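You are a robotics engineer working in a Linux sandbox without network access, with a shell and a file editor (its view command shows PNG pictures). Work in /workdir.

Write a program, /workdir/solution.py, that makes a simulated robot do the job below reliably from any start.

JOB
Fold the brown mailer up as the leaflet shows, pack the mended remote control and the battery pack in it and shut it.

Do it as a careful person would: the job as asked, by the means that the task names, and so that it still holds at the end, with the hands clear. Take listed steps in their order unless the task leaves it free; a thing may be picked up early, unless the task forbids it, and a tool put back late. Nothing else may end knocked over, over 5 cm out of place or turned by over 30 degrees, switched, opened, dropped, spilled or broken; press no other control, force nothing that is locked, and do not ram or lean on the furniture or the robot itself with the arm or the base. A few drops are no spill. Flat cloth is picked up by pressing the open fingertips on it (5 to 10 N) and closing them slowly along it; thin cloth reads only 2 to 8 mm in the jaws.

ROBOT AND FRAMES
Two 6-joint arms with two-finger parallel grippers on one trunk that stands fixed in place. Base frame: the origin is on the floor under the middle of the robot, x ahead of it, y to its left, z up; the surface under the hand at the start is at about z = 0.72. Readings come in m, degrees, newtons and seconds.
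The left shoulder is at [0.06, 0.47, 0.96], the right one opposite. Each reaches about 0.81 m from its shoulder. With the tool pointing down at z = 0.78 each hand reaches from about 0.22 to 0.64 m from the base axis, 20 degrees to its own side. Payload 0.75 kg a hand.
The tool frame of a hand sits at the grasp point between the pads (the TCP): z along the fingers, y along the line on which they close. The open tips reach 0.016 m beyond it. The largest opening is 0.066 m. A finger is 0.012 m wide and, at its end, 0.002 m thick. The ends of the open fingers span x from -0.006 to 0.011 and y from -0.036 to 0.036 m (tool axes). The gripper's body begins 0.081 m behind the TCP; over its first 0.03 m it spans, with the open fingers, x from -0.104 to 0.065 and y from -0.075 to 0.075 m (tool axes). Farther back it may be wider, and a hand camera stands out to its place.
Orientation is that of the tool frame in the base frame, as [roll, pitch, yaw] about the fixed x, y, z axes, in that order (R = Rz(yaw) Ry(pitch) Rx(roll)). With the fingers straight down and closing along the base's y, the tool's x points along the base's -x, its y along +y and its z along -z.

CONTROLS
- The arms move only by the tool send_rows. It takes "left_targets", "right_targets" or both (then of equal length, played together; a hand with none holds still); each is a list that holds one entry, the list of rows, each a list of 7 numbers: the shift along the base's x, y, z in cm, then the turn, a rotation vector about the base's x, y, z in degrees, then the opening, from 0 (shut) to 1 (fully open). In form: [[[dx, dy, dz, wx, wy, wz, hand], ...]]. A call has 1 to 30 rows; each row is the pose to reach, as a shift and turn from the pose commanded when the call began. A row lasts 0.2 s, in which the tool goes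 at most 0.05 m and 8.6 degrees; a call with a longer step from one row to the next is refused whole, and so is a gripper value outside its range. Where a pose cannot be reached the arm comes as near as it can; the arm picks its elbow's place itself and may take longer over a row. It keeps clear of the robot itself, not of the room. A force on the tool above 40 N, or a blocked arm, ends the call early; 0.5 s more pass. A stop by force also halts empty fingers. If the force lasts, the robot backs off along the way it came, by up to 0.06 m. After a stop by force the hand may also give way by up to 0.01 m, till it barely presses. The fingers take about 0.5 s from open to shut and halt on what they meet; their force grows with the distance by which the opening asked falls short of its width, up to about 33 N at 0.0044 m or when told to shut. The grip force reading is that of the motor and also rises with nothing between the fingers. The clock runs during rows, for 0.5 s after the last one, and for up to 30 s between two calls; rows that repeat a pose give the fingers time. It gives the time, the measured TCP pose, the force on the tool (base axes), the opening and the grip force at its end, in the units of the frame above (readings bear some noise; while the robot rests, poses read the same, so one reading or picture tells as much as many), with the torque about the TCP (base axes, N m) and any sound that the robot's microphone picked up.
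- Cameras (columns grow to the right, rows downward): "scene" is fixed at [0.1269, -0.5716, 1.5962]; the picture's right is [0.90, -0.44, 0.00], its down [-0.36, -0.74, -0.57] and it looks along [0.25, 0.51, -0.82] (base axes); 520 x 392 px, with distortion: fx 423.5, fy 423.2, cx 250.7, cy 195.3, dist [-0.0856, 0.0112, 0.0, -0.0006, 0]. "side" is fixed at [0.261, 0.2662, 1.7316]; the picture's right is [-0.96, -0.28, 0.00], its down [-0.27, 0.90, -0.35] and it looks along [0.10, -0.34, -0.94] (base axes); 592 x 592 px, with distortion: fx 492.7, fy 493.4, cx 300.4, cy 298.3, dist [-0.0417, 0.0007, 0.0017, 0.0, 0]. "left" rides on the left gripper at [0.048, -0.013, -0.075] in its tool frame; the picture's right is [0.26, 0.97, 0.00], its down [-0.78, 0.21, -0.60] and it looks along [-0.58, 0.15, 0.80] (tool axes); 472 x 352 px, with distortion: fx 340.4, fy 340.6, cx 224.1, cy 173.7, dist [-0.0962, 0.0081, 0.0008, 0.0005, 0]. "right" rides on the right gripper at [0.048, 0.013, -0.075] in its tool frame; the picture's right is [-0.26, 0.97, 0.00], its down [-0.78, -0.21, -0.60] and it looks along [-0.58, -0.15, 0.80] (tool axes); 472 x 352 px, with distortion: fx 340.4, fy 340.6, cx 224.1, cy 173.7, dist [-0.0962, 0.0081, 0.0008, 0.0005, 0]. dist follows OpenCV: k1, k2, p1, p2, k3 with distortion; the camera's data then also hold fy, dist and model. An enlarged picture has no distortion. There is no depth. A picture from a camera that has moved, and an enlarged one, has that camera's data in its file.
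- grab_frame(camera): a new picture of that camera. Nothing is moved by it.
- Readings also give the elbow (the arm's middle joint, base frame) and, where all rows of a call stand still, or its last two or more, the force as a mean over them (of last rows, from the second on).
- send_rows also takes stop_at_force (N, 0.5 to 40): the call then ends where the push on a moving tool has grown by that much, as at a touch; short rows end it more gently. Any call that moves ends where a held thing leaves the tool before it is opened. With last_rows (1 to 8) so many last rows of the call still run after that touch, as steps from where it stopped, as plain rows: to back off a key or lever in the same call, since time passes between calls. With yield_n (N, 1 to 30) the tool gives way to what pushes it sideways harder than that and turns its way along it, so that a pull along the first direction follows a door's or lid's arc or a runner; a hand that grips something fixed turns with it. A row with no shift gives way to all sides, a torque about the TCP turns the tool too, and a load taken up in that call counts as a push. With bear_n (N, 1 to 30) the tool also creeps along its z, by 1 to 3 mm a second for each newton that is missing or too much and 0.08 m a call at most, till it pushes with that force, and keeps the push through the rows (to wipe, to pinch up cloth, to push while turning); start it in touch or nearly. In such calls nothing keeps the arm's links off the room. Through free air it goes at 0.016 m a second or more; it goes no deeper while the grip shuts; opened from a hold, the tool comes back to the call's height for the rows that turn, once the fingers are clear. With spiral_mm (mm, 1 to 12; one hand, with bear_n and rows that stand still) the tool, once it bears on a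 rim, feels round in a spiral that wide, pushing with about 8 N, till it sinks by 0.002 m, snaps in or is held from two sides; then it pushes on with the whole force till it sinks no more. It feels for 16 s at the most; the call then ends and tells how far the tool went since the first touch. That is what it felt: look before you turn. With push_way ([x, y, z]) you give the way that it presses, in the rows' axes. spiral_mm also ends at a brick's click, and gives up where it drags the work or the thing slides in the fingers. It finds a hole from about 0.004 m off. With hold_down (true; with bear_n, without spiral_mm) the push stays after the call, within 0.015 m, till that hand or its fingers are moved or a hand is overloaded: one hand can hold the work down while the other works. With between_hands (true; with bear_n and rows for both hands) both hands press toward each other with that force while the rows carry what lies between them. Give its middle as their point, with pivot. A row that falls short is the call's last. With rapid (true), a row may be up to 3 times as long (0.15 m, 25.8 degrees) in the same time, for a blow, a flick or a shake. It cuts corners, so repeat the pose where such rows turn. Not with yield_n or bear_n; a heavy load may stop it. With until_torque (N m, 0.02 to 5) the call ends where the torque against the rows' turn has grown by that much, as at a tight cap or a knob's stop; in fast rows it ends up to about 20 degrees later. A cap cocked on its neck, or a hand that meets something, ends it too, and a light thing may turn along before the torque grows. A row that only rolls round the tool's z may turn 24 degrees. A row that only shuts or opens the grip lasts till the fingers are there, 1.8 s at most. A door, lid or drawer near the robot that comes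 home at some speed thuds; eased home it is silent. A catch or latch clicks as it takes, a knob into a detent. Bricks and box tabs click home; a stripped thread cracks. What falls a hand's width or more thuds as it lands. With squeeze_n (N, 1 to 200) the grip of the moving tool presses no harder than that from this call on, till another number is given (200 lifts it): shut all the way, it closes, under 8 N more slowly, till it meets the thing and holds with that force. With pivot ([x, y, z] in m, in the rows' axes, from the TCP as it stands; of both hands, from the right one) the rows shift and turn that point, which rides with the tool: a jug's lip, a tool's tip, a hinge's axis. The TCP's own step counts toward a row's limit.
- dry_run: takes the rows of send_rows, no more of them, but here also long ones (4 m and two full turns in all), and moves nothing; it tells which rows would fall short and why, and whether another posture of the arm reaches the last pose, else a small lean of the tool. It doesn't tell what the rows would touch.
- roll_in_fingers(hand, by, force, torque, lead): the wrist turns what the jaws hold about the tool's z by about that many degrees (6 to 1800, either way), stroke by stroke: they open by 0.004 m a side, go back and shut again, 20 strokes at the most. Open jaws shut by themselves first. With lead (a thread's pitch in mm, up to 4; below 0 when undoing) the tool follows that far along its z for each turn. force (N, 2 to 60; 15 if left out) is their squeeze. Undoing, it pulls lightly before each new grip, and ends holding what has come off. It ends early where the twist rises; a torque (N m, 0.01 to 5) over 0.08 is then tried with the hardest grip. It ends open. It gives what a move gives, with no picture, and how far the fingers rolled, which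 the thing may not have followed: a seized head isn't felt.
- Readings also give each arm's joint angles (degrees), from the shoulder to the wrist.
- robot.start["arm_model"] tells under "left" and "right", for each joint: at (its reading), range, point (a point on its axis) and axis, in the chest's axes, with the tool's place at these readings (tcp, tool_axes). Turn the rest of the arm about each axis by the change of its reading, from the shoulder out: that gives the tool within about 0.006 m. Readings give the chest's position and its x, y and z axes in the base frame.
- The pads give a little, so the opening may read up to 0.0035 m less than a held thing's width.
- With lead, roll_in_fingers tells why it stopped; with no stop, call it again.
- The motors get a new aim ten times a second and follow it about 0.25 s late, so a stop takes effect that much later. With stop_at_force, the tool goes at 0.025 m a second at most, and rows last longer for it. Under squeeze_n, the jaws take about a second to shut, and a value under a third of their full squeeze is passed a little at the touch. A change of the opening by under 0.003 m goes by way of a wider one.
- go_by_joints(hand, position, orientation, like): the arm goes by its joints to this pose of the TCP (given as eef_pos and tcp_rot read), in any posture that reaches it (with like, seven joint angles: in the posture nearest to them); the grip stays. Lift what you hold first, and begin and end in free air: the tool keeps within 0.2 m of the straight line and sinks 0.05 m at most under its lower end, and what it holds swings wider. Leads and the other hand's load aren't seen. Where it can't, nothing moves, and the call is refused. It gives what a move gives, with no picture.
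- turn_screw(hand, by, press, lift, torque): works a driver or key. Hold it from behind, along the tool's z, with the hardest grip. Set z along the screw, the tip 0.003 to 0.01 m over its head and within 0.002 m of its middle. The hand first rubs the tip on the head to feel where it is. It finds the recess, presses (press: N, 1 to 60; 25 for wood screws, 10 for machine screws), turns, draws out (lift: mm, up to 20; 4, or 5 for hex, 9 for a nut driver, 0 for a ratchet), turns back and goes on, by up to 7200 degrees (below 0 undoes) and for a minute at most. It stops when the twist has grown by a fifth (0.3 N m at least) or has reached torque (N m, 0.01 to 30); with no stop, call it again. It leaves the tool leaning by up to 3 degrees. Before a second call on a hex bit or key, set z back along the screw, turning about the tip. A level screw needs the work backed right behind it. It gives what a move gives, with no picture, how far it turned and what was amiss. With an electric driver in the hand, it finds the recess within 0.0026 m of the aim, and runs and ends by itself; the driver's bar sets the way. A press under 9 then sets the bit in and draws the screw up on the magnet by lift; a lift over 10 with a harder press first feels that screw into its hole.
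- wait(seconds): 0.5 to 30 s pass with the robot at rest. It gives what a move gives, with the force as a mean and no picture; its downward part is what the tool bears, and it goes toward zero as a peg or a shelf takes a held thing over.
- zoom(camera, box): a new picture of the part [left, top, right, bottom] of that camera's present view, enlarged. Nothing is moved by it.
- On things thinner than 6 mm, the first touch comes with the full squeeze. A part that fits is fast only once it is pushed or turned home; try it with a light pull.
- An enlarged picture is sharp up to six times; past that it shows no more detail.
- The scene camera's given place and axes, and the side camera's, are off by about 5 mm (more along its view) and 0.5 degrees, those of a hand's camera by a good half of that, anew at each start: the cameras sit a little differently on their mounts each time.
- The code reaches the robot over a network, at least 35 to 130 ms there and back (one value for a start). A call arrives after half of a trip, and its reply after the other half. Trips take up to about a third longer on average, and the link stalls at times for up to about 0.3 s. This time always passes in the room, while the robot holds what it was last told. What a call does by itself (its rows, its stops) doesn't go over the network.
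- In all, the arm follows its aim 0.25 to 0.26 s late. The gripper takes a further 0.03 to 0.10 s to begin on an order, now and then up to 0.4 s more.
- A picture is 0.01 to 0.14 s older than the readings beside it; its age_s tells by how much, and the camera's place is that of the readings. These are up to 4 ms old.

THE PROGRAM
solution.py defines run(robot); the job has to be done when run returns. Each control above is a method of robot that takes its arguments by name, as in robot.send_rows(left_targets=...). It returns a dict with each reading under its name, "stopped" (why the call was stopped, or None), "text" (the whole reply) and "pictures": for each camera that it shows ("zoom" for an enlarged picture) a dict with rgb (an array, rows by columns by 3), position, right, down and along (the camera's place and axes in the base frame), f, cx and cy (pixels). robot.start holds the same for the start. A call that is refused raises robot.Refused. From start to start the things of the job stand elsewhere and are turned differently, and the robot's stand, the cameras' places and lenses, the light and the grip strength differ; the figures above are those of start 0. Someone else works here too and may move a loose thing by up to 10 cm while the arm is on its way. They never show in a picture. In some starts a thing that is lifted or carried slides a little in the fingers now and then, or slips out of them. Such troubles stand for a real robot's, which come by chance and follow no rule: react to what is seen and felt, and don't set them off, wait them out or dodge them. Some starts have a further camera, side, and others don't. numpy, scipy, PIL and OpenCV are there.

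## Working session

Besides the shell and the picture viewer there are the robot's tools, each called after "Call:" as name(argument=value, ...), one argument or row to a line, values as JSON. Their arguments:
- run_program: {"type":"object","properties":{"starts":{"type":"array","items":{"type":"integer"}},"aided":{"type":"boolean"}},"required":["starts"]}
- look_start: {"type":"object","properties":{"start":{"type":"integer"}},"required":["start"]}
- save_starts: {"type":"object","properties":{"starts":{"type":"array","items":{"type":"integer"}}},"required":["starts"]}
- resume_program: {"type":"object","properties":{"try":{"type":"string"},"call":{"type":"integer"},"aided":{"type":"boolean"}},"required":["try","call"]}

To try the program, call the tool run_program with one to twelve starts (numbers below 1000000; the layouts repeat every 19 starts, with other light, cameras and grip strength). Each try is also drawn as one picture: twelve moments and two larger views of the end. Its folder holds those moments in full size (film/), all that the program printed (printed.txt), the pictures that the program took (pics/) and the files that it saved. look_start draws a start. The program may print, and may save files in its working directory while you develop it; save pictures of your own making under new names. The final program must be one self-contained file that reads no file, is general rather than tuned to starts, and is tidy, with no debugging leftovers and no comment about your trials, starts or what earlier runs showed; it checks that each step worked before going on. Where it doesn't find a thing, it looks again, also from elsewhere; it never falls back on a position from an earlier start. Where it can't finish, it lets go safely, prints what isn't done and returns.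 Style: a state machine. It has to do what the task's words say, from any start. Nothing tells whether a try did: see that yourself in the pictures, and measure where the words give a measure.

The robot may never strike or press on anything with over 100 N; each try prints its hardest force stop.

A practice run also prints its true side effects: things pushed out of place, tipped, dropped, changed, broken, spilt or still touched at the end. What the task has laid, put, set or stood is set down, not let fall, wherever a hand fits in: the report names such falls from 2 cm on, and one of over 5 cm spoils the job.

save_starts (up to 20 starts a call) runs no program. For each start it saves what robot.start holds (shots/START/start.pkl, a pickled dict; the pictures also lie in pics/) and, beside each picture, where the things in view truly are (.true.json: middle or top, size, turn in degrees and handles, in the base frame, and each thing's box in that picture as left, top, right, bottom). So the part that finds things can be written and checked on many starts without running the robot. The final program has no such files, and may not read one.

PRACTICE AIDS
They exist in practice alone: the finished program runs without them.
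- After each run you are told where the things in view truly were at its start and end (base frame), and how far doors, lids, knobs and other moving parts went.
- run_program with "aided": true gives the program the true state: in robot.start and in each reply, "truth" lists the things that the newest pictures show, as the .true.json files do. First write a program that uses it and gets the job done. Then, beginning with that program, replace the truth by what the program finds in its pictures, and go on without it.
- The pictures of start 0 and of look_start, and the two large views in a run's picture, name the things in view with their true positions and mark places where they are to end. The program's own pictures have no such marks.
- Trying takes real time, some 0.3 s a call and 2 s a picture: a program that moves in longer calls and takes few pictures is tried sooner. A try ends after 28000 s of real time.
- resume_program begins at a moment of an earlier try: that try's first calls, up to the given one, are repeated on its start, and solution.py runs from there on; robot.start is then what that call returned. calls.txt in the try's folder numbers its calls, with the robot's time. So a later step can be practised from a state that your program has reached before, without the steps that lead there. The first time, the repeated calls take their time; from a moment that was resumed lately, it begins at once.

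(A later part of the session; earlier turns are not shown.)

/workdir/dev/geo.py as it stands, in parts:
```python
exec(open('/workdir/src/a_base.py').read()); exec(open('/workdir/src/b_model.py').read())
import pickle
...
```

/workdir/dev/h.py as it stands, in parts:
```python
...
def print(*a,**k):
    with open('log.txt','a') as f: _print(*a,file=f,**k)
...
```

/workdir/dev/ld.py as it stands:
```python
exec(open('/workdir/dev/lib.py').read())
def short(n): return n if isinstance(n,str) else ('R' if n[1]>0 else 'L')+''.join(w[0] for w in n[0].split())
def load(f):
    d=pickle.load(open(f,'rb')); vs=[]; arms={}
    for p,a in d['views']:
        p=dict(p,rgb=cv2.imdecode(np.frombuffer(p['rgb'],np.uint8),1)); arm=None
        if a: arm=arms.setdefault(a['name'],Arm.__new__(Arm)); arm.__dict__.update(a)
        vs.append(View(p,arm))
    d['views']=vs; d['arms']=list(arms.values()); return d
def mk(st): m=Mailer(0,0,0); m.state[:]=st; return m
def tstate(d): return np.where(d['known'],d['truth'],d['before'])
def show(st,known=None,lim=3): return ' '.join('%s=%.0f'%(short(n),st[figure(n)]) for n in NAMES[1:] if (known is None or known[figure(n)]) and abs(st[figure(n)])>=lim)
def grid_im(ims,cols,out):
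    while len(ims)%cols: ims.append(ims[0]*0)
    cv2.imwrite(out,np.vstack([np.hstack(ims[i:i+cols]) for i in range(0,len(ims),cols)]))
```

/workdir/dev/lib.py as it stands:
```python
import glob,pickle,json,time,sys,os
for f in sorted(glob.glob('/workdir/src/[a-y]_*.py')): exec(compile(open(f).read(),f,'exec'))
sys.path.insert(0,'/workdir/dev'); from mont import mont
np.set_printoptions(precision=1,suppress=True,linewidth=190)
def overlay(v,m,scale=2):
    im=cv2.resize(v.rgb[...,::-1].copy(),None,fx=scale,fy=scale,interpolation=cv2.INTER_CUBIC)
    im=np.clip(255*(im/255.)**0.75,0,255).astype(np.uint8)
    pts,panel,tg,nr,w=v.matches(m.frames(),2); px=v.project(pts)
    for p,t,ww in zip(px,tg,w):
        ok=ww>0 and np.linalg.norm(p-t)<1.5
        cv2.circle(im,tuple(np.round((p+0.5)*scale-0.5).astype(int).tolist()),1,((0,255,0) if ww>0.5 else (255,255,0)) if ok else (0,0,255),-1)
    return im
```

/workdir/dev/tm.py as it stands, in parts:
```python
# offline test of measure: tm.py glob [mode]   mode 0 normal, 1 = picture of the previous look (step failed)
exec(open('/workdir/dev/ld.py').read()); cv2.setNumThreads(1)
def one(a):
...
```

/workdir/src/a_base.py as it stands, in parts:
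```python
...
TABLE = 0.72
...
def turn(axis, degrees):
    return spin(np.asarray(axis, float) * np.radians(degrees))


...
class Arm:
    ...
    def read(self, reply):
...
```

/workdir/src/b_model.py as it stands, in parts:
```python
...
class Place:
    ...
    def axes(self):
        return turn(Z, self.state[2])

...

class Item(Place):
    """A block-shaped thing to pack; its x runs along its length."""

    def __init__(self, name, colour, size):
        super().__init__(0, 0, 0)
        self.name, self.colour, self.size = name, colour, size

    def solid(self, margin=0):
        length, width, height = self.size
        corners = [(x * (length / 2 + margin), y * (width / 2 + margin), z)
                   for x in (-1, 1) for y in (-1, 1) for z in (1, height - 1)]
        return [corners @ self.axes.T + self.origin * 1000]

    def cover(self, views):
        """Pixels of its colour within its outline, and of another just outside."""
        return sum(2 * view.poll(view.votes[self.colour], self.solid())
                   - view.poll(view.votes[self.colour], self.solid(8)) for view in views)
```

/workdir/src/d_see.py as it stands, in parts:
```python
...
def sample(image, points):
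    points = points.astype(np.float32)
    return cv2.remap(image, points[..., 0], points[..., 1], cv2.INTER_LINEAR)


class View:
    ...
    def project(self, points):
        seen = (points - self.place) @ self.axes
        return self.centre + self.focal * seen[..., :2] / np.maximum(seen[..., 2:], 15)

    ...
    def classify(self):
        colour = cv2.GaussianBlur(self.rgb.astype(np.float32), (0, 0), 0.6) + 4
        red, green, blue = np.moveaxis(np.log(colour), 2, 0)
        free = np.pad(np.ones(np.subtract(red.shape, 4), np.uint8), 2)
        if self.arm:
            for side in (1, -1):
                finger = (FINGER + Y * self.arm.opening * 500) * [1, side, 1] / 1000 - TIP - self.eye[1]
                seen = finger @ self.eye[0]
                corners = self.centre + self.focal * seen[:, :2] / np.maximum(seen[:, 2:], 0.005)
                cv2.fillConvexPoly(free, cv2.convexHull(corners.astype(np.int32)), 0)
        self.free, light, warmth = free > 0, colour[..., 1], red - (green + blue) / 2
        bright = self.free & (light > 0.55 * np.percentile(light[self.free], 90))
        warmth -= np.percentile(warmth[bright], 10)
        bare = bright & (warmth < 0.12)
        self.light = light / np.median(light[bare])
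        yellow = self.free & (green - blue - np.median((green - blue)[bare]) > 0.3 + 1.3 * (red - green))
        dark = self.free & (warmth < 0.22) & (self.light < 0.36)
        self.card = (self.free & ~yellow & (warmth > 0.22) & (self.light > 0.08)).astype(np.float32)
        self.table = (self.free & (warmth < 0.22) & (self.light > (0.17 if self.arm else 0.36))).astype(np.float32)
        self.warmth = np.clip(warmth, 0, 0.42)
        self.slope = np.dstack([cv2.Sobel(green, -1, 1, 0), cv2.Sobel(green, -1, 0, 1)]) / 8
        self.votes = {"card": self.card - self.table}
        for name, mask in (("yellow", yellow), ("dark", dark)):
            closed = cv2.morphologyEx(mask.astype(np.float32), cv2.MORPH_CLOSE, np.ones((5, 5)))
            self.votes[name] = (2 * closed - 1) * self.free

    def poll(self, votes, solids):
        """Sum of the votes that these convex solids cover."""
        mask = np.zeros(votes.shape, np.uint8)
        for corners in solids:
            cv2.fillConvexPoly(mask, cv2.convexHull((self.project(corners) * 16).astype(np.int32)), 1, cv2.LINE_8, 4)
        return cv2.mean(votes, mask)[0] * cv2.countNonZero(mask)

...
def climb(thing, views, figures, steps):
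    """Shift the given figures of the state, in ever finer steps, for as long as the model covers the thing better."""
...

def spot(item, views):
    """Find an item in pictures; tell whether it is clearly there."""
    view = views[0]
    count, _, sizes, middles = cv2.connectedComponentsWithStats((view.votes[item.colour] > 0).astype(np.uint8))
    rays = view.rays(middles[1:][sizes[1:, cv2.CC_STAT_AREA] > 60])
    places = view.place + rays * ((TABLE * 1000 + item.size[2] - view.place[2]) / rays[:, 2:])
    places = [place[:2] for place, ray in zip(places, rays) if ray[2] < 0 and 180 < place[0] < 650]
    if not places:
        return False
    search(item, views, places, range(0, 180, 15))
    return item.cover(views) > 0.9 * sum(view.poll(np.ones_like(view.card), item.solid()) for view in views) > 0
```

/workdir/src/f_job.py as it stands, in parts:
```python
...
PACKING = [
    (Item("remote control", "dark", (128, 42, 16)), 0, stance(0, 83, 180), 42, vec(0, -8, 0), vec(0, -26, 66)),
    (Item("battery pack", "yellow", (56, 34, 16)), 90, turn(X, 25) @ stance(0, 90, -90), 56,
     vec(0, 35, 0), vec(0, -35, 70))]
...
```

```bash
cd /workdir; cut -c1-190 runs/079_start0/log.txt | head -24; cat /tmp/tm0.txt | cut -c1-200
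```

```text
-- m1 lid_flaps (call 257)
     fold_flap:1368 r miss [-0.1  1.9  0.6] F [-0.3 -1.9  3.5] op 10.0 box [118.  143.  -28.2] back=91 Rfe=83 Ro=47 Rt=53 Ri=61
     fold_flap:1372 r miss [ 0.1  2.1 -1.6] F [-0.9  1.6 -2.8] op 33.5 box [109.4 147.3 -24.8] back=91 Rfe=83 Ro=47 Rt=53 Ri=61
     fold_wing:1381 r miss [-0.1  9.7  4.3] F [ 1.7 -2.1  2.7] op 0.0 box [118.  143.  -28.2] back=91 flap=1 Rfe=83 Ro=47 Rt=53 Ri=61
     fold_wing:1381 r miss [ 0.1  1.8 -2.8] F [-1.   2.5 -3.5] op 0.0 box [109.4 147.3 -24.8] back=91 Rfe=83 Ro=47 Rt=53 Ri=61
     fold_wing:1382 r miss [-0.1  2.6 -0.5] F [-1.   2.2 -3. ] op 0.0 box [109.4 147.3 -24.8] back=91 Rfe=83 Ro=47 Rt=53 Ri=61
look01 605s [ 495.6  149.9 -119.4] back=91 Rfe=83 Ro=47 Rt=53 Ri=61 | err [ 17.1 -50.8  55.6] back=-4 Rfe=7 Ro=48 Rt=29 Ri=37 q0.13 NOT OK
   STOP stopped in row 1 (left hand): the force on the tool passed its limit at 52 
lid flaps: stopped in row 1 (left hand): the force on the tool passed its limit at 52 N (the readings are from after the stop); the commanded pose is now the measured one
look02 630s [ 510.1  126.  -123.5]  | err [ 21.  -16.6   1.1] front=8 back=-53 Rfe=-16 Ro=-19 Rt=-5 Ri=-4 q0.44 NOT OK
     tow:1155 l miss [4.  0.6 3.8] F [ 5.1 -6.1 21.1] op 0.2 box [ -1.2  -4.9 -11. ] front=90 Rfe=87
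     tow:1161 l miss [0.7 3.3 4.3] F [ 2.3  4.1 12.5] op 0.2 box [ 16.1 -11.1  -8. ] front=91 Rfe=88
     tow:1163 l miss [ -0.2 -19.1 -15.5] F [-2.1  2.5 -1.7] op 32.9 box [ 27.5  -7.4 -13.2] front=91 Rfe=88
look03 680s [430.7 -10.6 -96.3] front=91 back=-1 Rfe=88 | err [ 0.6 -0.6 -9.4] front=-4 back=92 Rfe=-5 Rw=85 q0.14 NOT OK
     tow:1155 l miss [-1.4  1.5  3.2] F [-1.5  0.7 14. ] op 0.0 box [  5.4 -11.8 -12.7] back=91
     tow:1161 l miss [-3.2 -5.9  0.9] F [-2.2  0.3  5.8] op 0.0 box [ 32.4 -19.8  -8.6] back=91
     tow:1163 l miss [ 7.4  0.5 -9.5] F [-3.1  2.7 -1.7] op 32.9 box [ 61.5 -17.8 -18.1] back=91
look04 697s [ 453.   -20.4 -100.4] back=91 lid=-91 | err [27.4 -5.2  0.9] back=-91 lid=91 q0.46 NOT OK
     tow:1155 l miss [-2.   1.4  3. ] F [-3.5  2.7 11.4] op 0.0 box [  7.7  -7.6 -10.8] lid=1
     tow:1161 l miss [ 4.9 -3.7 -9.6] F [-3.8  3.8 -2.4] op 0.0 box [ 94.6 -24.5 -13.5] lid=1
     tow:1163 l miss [-2.3  3.5  4.1] F [-2.8  2.9 -1.3] op 32.8 box [ 88.3 -21.7 -21.2] lid=1
look05 715s [ 479.5  -24.6 -103.6]  | err [27.6 -6.4  1. ]  q0.46 NOT OK
     tow:1155 r miss [-1.3  1.1  3.8] F [-0.6  1.6 13.2] op 0.2 box [14.   4.7  2.5] lid=1 Ro=39
     tow:1161 r miss [  5.4  -6.4 -10.1] F [-2.4  2.2 -2. ] op 0.2 box [126.4  -9.5  -6.4] lid=1 Ro=42
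078_start0/look10 True 629 0.85 [-0.4 -0.4  0. ] Lw=-4 | truth back=86 lid=3 Rbe=-9 Lbe=-9
078_start0/look11 True 662 0.92 [-0.5  0.3  0.3] Lw=-4 | truth front=82 back=81 Rfe=85 Rbe=87
078_start0/look12 True 707 0.96 [-0.6  0.4  0.3] Lbe=3 Lw=-4 | truth front=81 back=80 Lfe=86 Lbe=87
078_start0/look13 True 746 0.95 [-1.  -0.1 -0.6] Lw=-4 | truth front=86 back=87
078_start0/look14 True 369 0.82 [ 0.   2.5 -0. ] Lw=-3 | truth Ro=49 Rt=50 Ri=-0
078_start0/look16 True 340 0.74 [-0.3 -2.2  0. ] Ro=3 | truth Lo=48 Lt=50 Li=-0
078_start0/look17 True 710 0.91 [-0.5 -0.3 -0. ] Lw=-4 Lo=3 | truth Lo=90 Lt=83 Li=97
078_start0/look26 True 923 0.93 [-1.3  0.2  0.1] Rw=3 Lw=-3 Lo=4 | truth flap=53 Rw=86
078_start0/look27 True 956 0.92 [-1.4  0.4 -0. ] Rw=3 Lw=7 Lo=3 | truth flap=53 Lw=90
078_start0/look28 True 620 0.96 [-0.2  0.2  0.1] Rw=-9 | truth lid=54 flap=53 Rw=88 Lw=90
078_start0/look29 True 623 0.96 [ 0.   0.5 -0.1] front=3 Rw=-4 | truth lid=54 flap=53 Rw=88 Lw=90
078_start0/look31 True 637 0.96 [-0.1  0.7  0.1] Rw=14 Lw=7 | truth lid=54 flap=53 Rw=88 Lw=90
078_start1/look23 True 719 0.97 [-0.  -0.2 -0. ] Rt=5 Ri=-5 | truth Ro=90 Rt=76 Ri=103
078_start1/look33 True 858 0.94 [ 0.1 -0.  -0.3] lid=4 flap=-3 Lo=3 | truth flap=46 Lw=13
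078_start1/look34 True 869 0.95 [-0.5  0.3 -0.3] Lw=4 | truth flap=49 Lw=81
078_start2/look16 True 818 0.95 [-1.2  0.7 -0.3] Rw=-4 | truth Ro=90 Rt=82 Ri=98
078_start2/look21 True 683 0.95 [-2.7  0.4  0. ] front=4 back=-3 lid=3 | truth 
078_start2/look24 True 704 0.94 [-3.1  0.3  0. ] front=4 back=-3 lid=3 | truth 
078_start4/look28 True 854 0.96 [ 0.3  0.7 -0. ] lid=4 flap=-3 Lo=3 | truth flap=48 Lw=10
078_start4/look29 True 818 0.95 [ 0.4  0.7 -0.1] lid=4 flap=-3 Lo=3 | truth flap=44 Lw=11
078_start4/look30 True 824 0.96 [ 0.   0.7 -0. ] Ro=3 Lw=4 | truth flap=46 Lw=87
078_start4/look32 True 698 0.94 [-0.3  1.  -0.1] lid=-8 | truth lid=91 flap=90 Rw=89 Lw=89
rms {'x': 0.8, 'y': 0.6, 'yaw': 0.1, 'front': 1.1, 'back': 0.9, 'lid': 1.6, 'flap': 1.5, 'Rfe': 0.8, 'Rbe': 0.6, 'Rw': 2.4, 'Ro': 1.3, 'Rt': 0.8, 'Ri': 0.8, 'Lfe': 0.7, 'Lbe': 0.8, 'Lw': 2.2, 'Lo': 1.
n 101 time 6.367467969951063 34.46090650558472 agree pct [71.8 82.6 93.  95.9]
```

View /workdir/runs/079_start0/film.png

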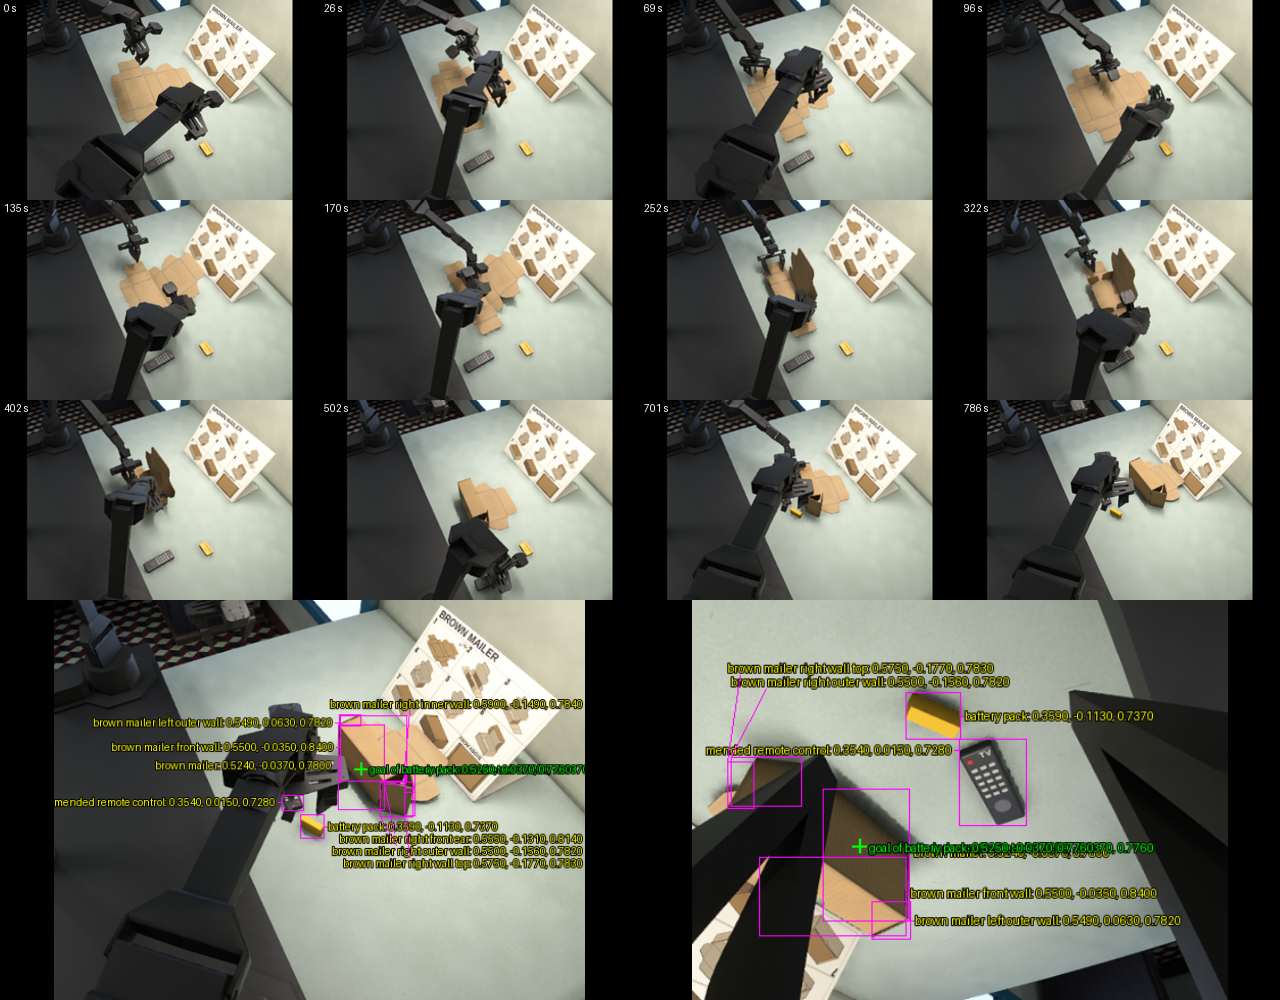

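```bash
cd /workdir; cat /tmp/tm1.txt | cut -c1-170; cat > /tmp/it.py <<'EOF'
exec(open('/workdir/dev/ld.py').read())
fs=sorted(glob.glob('runs/078_*/item*.pkl')); print(len(fs))
ims=[]
for f in fs[:4]+fs[6:10]+fs[-4:]:
    d=load(f); v=d['views'][0]; im=v.rgb[...,::-1].copy(); cv2.putText(im,f[9:-4],(3,14),0,0.5,(0,0,255),1); ims.append(cv2.resize(im,(354,264)))
grid_im(ims,4,'view/it.png')
EOF
python3 /tmp/it.py
```

```text
078_start0/look11 True 630 0.85 [-0.4 -0.4  0.1] Lw=-5 | truth front=85 back=86 Rfe=-8 Rbe=-9
078_start0/look12 True 661 0.91 [-0.5  0.4  0.3] Lw=-4 | truth front=82 back=81 Lfe=-8 Lbe=-9
078_start0/look13 True 708 0.96 [-0.7  0.1  0.3] Rw=-3 Lw=-4 | truth front=81 back=80
078_start0/look14 True 746 0.95 [-1.1 -0.1 -0.6] Lw=-4 | truth Ro=0 Rt=10 Ri=-0
078_start0/look15 True 370 0.82 [ 0.   2.4 -0. ] Lw=-3 | truth Ro=49 Rt=50 Ri=-0
078_start0/look17 True 339 0.74 [-0.3 -2.2  0. ] Ro=3 | truth Lo=48 Lt=50 Li=-0
078_start0/look27 True 920 0.93 [-1.2  0.1  0.2] Lw=-3 Lo=4 | truth flap=53 Lw=1
078_start0/look28 True 959 0.92 [-1.4  0.4 -0. ] Rw=4 Lw=7 Lo=3 | truth lid=-1 flap=53 Rw=86 Lw=90
078_start0/look29 True 622 0.97 [-0.2  0.2  0.1] Rw=-9 | truth lid=54 flap=53 Rw=88 Lw=90
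078_start0/look30 True 623 0.96 [ 0.   0.5 -0.1] front=3 Rw=-4 | truth lid=54 flap=53 Rw=88 Lw=90
078_start1/look24 True 715 0.97 [-0.  -0.2 -0. ] Lt=-3 Li=4 | truth Lo=0 Lt=16 Li=-0
078_start2/look17 True 804 0.95 [-1.1  0.7 -0.3] Rw=-4 | truth Lo=0 Lt=12 Li=-1
078_start2/look25 True 696 0.95 [-2.7  0.2  0. ] front=4 back=-3 lid=3 | truth flap=1 Rw=-0
078_start4/look07 True 437 0.98 [ 0.1 -0.2  0.1] Lt=4 | truth Lt=0
078_start4/look27 True 699 0.97 [-2.1  0.5 -0.1] front=3 lid=3 Rw=-3 | truth flap=1 Rw=-1
078_start4/look29 True 857 0.96 [ 0.2  0.8 -0.1] lid=4 flap=-3 Lo=3 | truth flap=48 Lw=10
078_start4/look32 True 764 0.95 [-0.   0.6  0.1] Rw=-21 | truth lid=26 flap=79 Rw=82 Lw=87
rms {'x': 0.8, 'y': 0.7, 'yaw': 0.1, 'front': 1.1, 'back': 0.8, 'lid': 1.4, 'flap': 1.4, 'Rfe': 0.6, 'Rbe': 0.6, 'Rw': 3.3, 'Ro': 1.4, 'Rt': 0.9, 'Ri': 0.6, 'Lfe': 0.7, '
n 73 time 8.145393743906936 23.79562473297119 agree pct [71.3 81.9 92.9 95.9]
18
```

View /workdir/view/it.png

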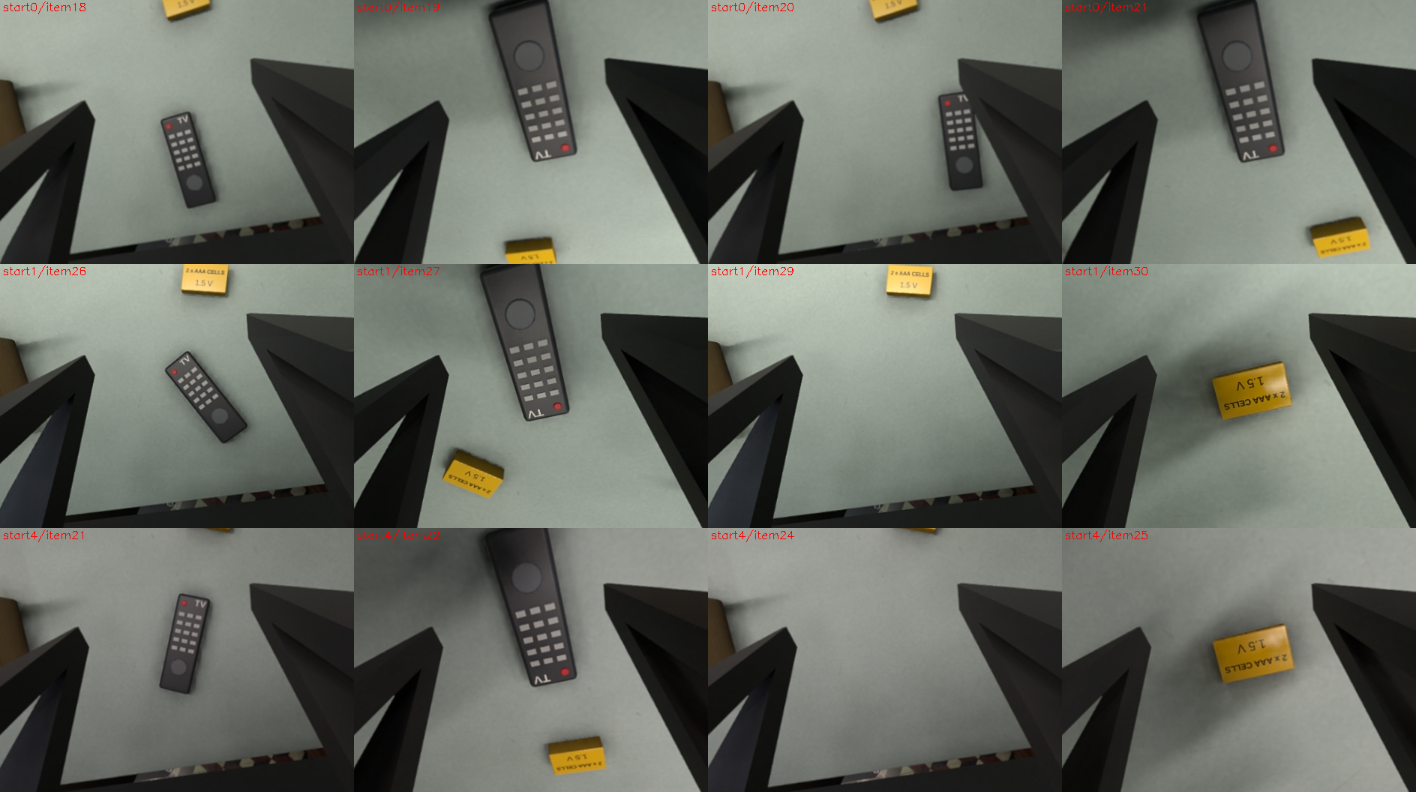

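```bash
cd /workdir; grep -A27 "m.* pack (" runs/078_start0/log.txt | cut -c1-150; grep -hE "^item" runs/078_start[124]/log.txt | cut -c1-100; cat runs/078_start0/printed.txt | head; sed -n 215,232p runs/078_start0/calls.txt | cut -c1-100
```

```text
-- m20 pack (call 214)
     pack:1462 r miss [-1.2 -0.4 -2. ] F [-2.7  2.   0.7] op 66.0 box [0. 0. 0.] 
item18 False [ 271.5 -318.3    4. ] err [ 1.1 -0.6  0. ]
     pack:1467 r miss [ 0.8 -2.1 -0.9] F [ 0.7 -1.   1.2] op 66.0 box [ 0.1 -0.  -0. ] 
item19 True [ 271.5 -318.3    4. ] err [-88.1 -29.3  71. ]
     pack:1474 r miss [-0.6  1.9 -0.9] F [-0.  -1.2  1.9] op 66.0 box [ 0.1 -0.  -0. ] 
     pack:1475 r miss [ 0.5  1.6 -1.6] F [ 0.4 -1.9  1.1] op 0.2 box [ 0.1 -0.  -0. ] 
     pack:1477 r miss [ 0.8  0.5 -3.2] F [ 0.2  0.1 -2.7] op 65.5 box [ 0.1 -0.  -0. ] 
     pack:1462 r miss [-0.4  1.1 -1.7] F [-0.1  0.9 -1.4] op 65.5 box [0. 0. 0.] 
item20 False [ 280.5 -406.3   -4. ] err [ 1.3 -1.2 -2. ]
     pack:1467 r miss [ 0.3 -1.4 -0.9] F [ 0.1 -0.1  1.3] op 65.5 box [ 0. -0.  0.] 
item21 True [ 280.5 -406.3   -4. ] err [-73.   47.1 -85. ]
     pack:1474 r miss [ 0.8 -1.7 -2.6] F [ 0.8 -1.8  2. ] op 65.5 box [ 0. -0.  0.] 
     pack:1475 r miss [ 0.4 -1.2 -2.8] F [ 1.4 -1.1  0.7] op 41.3 box [ 0. -0.  0.] 
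     pack:1480 r miss [ 1.2 -2.3 -3.5] F [ 0.4  0.1 -3.6] op 41.3 box [ 0. -0.  0.] 
     pack:1484 r miss [-0.9  2.3  1.8] F [-1.  -0.5  0.5] op 41.3 box [ 3.7 -0.7  0.9] 
     pack:1486 r miss [ 1.4 -0.1  1.1] F [-2.7  2.9 -2. ] op 48.4 box [ 1.7 -2.3  1.8] 
look22 524s [376.7   6.5 -87.7]  | err [-0.7 -0.  -0. ]  
     pack:1462 r miss [ 2.2 -0.7  0.1] F [-1.9  1.4  0.3] op 65.9 box [-0.   0.   0.1] 
item23 True [ 476.5 -359.4  -88. ] err [ 0.2 -1.   1. ]
     pack:1467 r miss [ 0.6 -0.1  2.5] F [ 0.1 -4.7  0.9] op 65.9 box [0. 0. 0.] 
item24 True [ 476.5 -359.4  -88. ] err [-0.1  0.7  1. ]
     pack:1474 r miss [ 1.  -0.3  2. ] F [ 0.7 -4.8  1.6] op 65.9 box [0. 0. 0.] 
     pack:1475 r miss [1.2 1.4 1.4] F [ 0.4 -4.1  2.1] op 55.2 box [0. 0. 0.] 
     pack:1480 r miss [ 3.1 -0.8  0.2] F [-1.1  6.4 -3.5] op 55.2 box [0. 0. 0.] 
     pack:1484 r miss [-2.1  2.5  6. ] F [ 5.  -2.8  7.2] op 55.2 box [-0.1 -0.1  0. ] 
     pack:1486 r miss [ 0.5  1.  -1.4] F [-3.5  2.3 -1.5] op 61.9 box [-0.2 -0.1  0.1] 
look25 554s [376.7   6.5 -87.7]  | err [-0.9 -0.  -0.1]  
item26 False [ 299.9 -345.4   26.4] err [-22.9 -11.4   0.6]
item27 True [ 299.9 -345.4   26.4] err [-98.2 -63.8  12.1]
item29 False [ 449.6 -373.9 -108.6] err [-1.2 -0.7 -1.9]
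item30 True [ 449.6 -373.9 -108.6] err [ 0.2 -0.3  0.6]
item19 False [ 246.8 -325.5   -3.5] err [ 0.9 -0.3 -0.5]
item20 True [ 246.8 -325.5   -3.5] err [-118.9    1.5    6.5]
item22 True [ 471.7 -339.4 -110.5] err [ 0.   0.7 -0.5]
item23 True [ 471.7 -339.4 -110.5] err [0.1 0.7 0.5]
item21 False [ 332.4 -328.3  -25.2] err [ 48.2 187.2 -61.8]
item22 False [ 332.4 -328.3  -25.2] err [-60.   55.9 -52.8]
item24 True [ 486.1 -395.  -116.2] err [-10.1 -31.9  14.2]
item25 True [ 486.1 -395.  -116.2] err [ 0.  -0.6  0.7]
Not done: could not shut the lid; the steps from 'shut' on are left.
215 473.2 s send_rows
216 473.4 s grab_frame
217 477.5 s send_rows
218 477.6 s grab_frame
219 479.4 s send_rows
220 480.3 s send_rows
221 481.1 s send_rows
222 482.8 s send_rows
223 486.2 s send_rows
224 488.2 s send_rows
225 491.9 s send_rows
226 492.0 s grab_frame
227 496.4 s send_rows
228 496.5 s grab_frame
229 498.4 s send_rows
230 499.2 s send_rows
231 500.1 s send_rows
232 501.7 s send_rows
```

```bash
cd /workdir
python3 - <<'EOF'
s=open('src/d_see.py').read()
s=s[:s.index('def spot(')]+'''def spot(item, views):
    """Find an item in pictures, lying flat or on its edge; tell whether it is clearly there."""
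    plan = np.dstack(np.meshgrid(np.arange(170, 680, 3.0), np.arange(-640, 250, 3.0)))
    around, found = np.dstack(np.meshgrid(*[np.arange(-81, 82, 3.0)] * 2)), []
    for item.size in item.postures:
        tops = np.dstack([plan, np.full(plan.shape[:2], TABLE * 1000 + item.size[2])])
        votes = sum(sample(view.votes[item.colour], view.project(tops)) for view in views)
        best = []
        for yaw in range(0, 180, 10):
            outside = (np.abs(around @ turn(Z, yaw)[:2, :2]) - np.divide(item.size[:2], 2)).max(2)
            scores = cv2.filter2D(votes, -1, 2.0 * (outside < 0) - (outside < 12))
            best.append((scores.max(), *plan.reshape(-1, 2)[scores.argmax()], yaw))
        item.state[:] = max(best)[1:]
        found.append((climb(item, views, (0, 1, 2), (8, 4, 2, 1)), item.size, item.state.tolist()))
    _, item.size, item.state[:] = max(found)
    return item.shows(views)
'''
s=s.replace('''        dark = self.free & (warmth < 0.22) & (self.light < 0.36)
''','''        glare = self.free & (self.light > 1) & (green - blue - np.median((green - blue)[bare]) > 0.22)
        dark = self.free & (warmth < 0.22) & (self.light < 0.6)
''')
s=s.replace('''        for name, mask in (("yellow", yellow), ("dark", dark)):
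            closed = cv2.morphologyEx(mask.astype(np.float32), cv2.MORPH_CLOSE, np.ones((5, 5)))''','''        for name, mask in (("yellow", yellow | glare), ("dark", dark)):
            closed = cv2.morphologyEx(mask.astype(np.float32), cv2.MORPH_CLOSE, np.ones((9, 9)))''')
open('src/d_see.py','w').write(s)
s=open('src/b_model.py').read()
s=s[:s.index('class Item(')]+'''class Item(Place):
    """A block-shaped thing to pack; its x runs along its length."""

    def __init__(self, name, colour, length, width, height):
        super().__init__(0, 0, 0)
        self.name, self.colour, self.packed = name, colour, False
        self.postures = (length, width, height), (length, height, width)
        self.size = self.postures[0]

    def solid(self, margin=0):
        length, width, height = self.size
        corners = [(x * (length / 2 + margin), y * (width / 2 + margin), z)
                   for x in (-1, 1) for y in (-1, 1) for z in (1, height - 1)]
        return [corners @ self.axes.T + self.origin * 1000]

    def cover(self, views):
        """Pixels of its colour within its outline, and of another just outside."""
        return sum(2 * view.poll(view.votes[self.colour], self.solid())
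                   - view.poll(view.votes[self.colour], self.solid(8)) for view in views)

    def shows(self, views):
        """Whether most of it is in sight where it is thought to be, and stands out from what is around it."""
        inner, outer, inner_area, outer_area = (
            sum(view.poll(votes(view), self.solid(margin)) for view in views)
            for votes in (lambda view: view.votes[self.colour], lambda view: view.free) for margin in (0, 8))
        self.q = inner_area, inner / (inner_area + 1), (outer - inner) / (outer_area - inner_area + 1)
        return inner_area > 500 and inner > 0.65 * inner_area and outer - inner < -0.2 * (outer_area - inner_area)
'''
open('src/b_model.py','w').write(s)
s=open('src/d_see.py').read()
s=s.replace("self.free, light, warmth = free > 0,","self.free, light, warmth = free.astype(np.float32),")
EOF
grep -n "self.free" src/*.py | cut -c1-150
```

```text
src/d_see.py:61:        self.free, light, warmth = free > 0, colour[..., 1], red - (green + blue) / 2
src/d_see.py:62:        bright = self.free & (light > 0.55 * np.percentile(light[self.free], 90))
src/d_see.py:66:        yellow = self.free & (green - blue - np.median((green - blue)[bare]) > 0.3 + 1.3 * (red - green))
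src/d_see.py:67:        glare = self.free & (self.light > 1) & (green - blue - np.median((green - blue)[bare]) > 0.22)
src/d_see.py:68:        dark = self.free & (warmth < 0.22) & (self.light < 0.6)
src/d_see.py:69:        self.card = (self.free & ~yellow & (warmth > 0.22) & (self.light > 0.08)).astype(np.float32)
src/d_see.py:70:        self.table = (self.free & (warmth < 0.22) & (self.light > (0.17 if self.arm else 0.36))).astype(np.float32)
src/d_see.py:76:            self.votes[name] = (2 * closed - 1) * self.free
src/d_see.py:113:        shown = (depth > 30) & (sample(self.free.astype(np.float32), pixels[None])[0] > 0.9)
```

```bash
cd /workdir; python3 - <<'EOF'
s=open('src/d_see.py').read()
i=s.index("        self.free, light, warmth = free > 0"); j=s.index("    def poll(")
s=s[:i]+'''        self.free, free = free.astype(np.float32), free > 0
        light, warmth = colour[..., 1], red - (green + blue) / 2
        bright = free & (light > 0.55 * np.percentile(light[free], 90))
        warmth -= np.percentile(warmth[bright], 10)
        bare = bright & (warmth < 0.12)
        light, yellowness = light / np.median(light[bare]), green - blue - np.median((green - blue)[bare])
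        yellow = free & ((yellowness > 0.3 + 1.3 * (red - green)) | (yellowness > 0.22) & (light > 1.1))
        dark = free & (warmth < 0.22) & (light < 0.6)
        self.card = (free & ~yellow & (warmth > 0.22) & (light > 0.08)).astype(np.float32)
        self.table = (free & (warmth < 0.22) & (light > (0.17 if self.arm else 0.36))).astype(np.float32)
        self.warmth = np.clip(warmth, 0, 0.42)
        self.slope = np.dstack([cv2.Sobel(green, -1, 1, 0), cv2.Sobel(green, -1, 0, 1)]) / 8
        self.votes = {"card": self.card - self.table}
        for name, mask in (("yellow", yellow), ("dark", dark)):
            closed = cv2.morphologyEx(mask.astype(np.float32), cv2.MORPH_CLOSE, np.ones((9, 9)))
            self.votes[name] = (2 * closed - 1) * self.free

'''+s[j:]
s=s.replace("sample(self.free.astype(np.float32), pixels[None])","sample(self.free, pixels[None])")
open('src/d_see.py','w').write(s)
s=open('src/f_job.py').read()
s=s.replace('"dark", (128, 42, 16))','"dark", 128, 42, 16)').replace('"yellow", (56, 34, 16))','"yellow", 56, 34, 16)')
open('src/f_job.py','w').write(s)
EOF
cat > dev/ti.py <<'EOF'
# offline test of spot
exec(open('/workdir/dev/ld.py').read())
def items(): return [Item("remote control", "dark", 128, 42, 16), Item("battery pack", "yellow", 56, 34, 16)]
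def to_mine(g,x,y,yaw): p=turn(Z,g[2])[:2,:2]@[x-330,y]+[330,0]+g[:2]; return np.r_[p,yaw+g[2]]
ims=[]
for f in sorted(sum([glob.glob('runs/'+g) for g in sys.argv[1:]],[])):
    d=load(f); out=f[5:-4]; im=[v.rgb[...,::-1].copy() for v in d['views']]
    for it in items():
        t0=time.time(); ok=spot(it,d['views']); t=[x for n,x in d['T'].items() if it.name in n]
        e=it.state*1
        if t: t=t[0]; e=it.state-to_mine(d['gauge'],*np.array(t['centre'][:2])*1000,t['yaw']+90*(it.colour=='dark')); e[2]=(e[2]+90)%180-90
        out+=' | %s %s%s %d %.2f %.2f'%('Y' if ok else '-',e,'E' if it.size[2]>16 else '',*it.q)
        for v,i in zip(d['views'],im):
            cv2.polylines(i,[cv2.convexHull(v.project(it.solid()[0]).astype(np.int32))],True,(0,255,0) if ok else (0,0,255))
            for c in cv2.findContours((v.votes[it.colour]>0).astype(np.uint8),cv2.RETR_LIST,cv2.CHAIN_APPROX_NONE)[0]: i[c[:,0,1],c[:,0,0]]=(255,100,0)
    print(out); ims+=[cv2.resize(i,(354,264)) for i in im]
grid_im(ims[:20],4,'view/it.png')
EOF
python3 dev/ti.py '078_*/item*.pkl' '078_start0/look2[25].pkl' '078_start4/look26.pkl' '078_start2/look24.pkl'
```

```text
078_start0/item18 | Y [-0.5 -1.7  1. ] 5559 0.97 -0.81 | Y [ 0.5 -0.6 -1. ] 1051 0.91 -0.98
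078_start0/item19 | Y [-2.5 -0.7  1. ] 16209 0.97 -0.83 | Y [-10.5   1.4   9. ]E 2054 0.81 -0.98
078_start0/item20 | Y [-0.5 -0.7  0. ] 5345 0.98 -0.86 | Y [-9.5 -0.6 -2. ]E 1228 0.80 -1.00
078_start0/item21 | Y [-2.5 -0.7  0.5] 16271 0.96 -0.61 | - [-8.5 -9.6 89.5] 2737 0.40 -0.54
078_start0/item23 | - [ -29.7 -447.6  -88. ] 232 -1.00 -1.00 | Y [-8.5 -1.6  0.5]E 1103 0.91 -0.99
078_start0/item24 | - [  79.3 -455.6    4. ] 6228 0.60 -0.87 | Y [-0.5  0.4  1.5] 5875 0.88 -1.00
078_start0/look22 | - [-0.7 -1.6 -2. ] 5109 0.47 -1.00 | - [ 0.5 -0.6  4.5] 381 0.65 -1.00
078_start0/look25 | - [ 0.3 -1.6  0. ] 5125 0.51 -1.00 | Y [ 1.3 -1.6 -0.5] 2020 0.87 -0.81
078_start1/item26 | Y [-1.9 -2.6  1.1] 5798 0.97 -0.85 | Y [-0.6 -0.1  1.6] 2393 0.93 -1.00
078_start1/item27 | Y [-1.9 -0.6  1.1] 15745 0.95 -0.96 | - [  4.4   8.9 -87.4] 2943 0.38 -0.59
078_start1/item29 | - [-211.4 -398.1    3.1] 6334 0.97 0.13 | Y [ 0.4 -1.1 -0.4] 2493 0.95 -0.99
078_start1/item30 | - [  50.6 -453.1  -34.4] 6721 0.35 -0.92 | Y [-0.6 -0.1  1.6] 6047 0.90 -1.00
078_start2/item19 | Y [-0.8 -3.5  1.5] 5599 0.98 -0.41 | Y [ 0.3  0.4 -0. ] 1560 0.97 -1.00
078_start2/item20 | Y [-1.8 -0.5  1.5] 16312 0.97 -0.76 | Y [-12.7   3.4  18.5]E 1721 0.68 -0.97
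078_start2/item22 | - [-223.6 -357.4   -0.5]E 5259 0.98 0.01 | Y [0.3 0.4 0.5] 1557 0.98 -1.00
078_start2/item23 | - [ 137.4 -279.4   82. ] 701 -1.00 -1.00 | Y [0.3 0.4 1. ] 6370 0.96 -0.97
078_start2/look24 | - [2.4 1.6 0.5] 5230 0.49 -1.00 | Y [ 1.4 -1.   2.5] 2061 0.88 -0.78
078_start4/item21 | Y [-1.4 -1.7  1.2] 5873 0.83 -0.80 | - [-99.1 -54.   24.2] 15 -0.94 -1.00
078_start4/item22 | Y [-0.4  0.3  0.2] 16570 0.94 -0.50 | Y [-0.1  1.   0.2] 3177 0.86 -1.00
078_start4/item24 | - [ -35.8 -444.5  -85.8] 184 -0.99 -1.00 | - [-98.1 -56.   26.2] 86 -0.99 -1.00
078_start4/item25 | - [  94.2 -415.5   22.2]E 8085 -0.71 -0.95 | Y [-0.1 -0.   0.2] 6239 0.88 -1.00
078_start4/look26 | - [4.2 0.5 0.2] 5170 0.45 -1.00 | Y [ 1.2 -0.3 -0.8] 2029 0.87 -0.82
```

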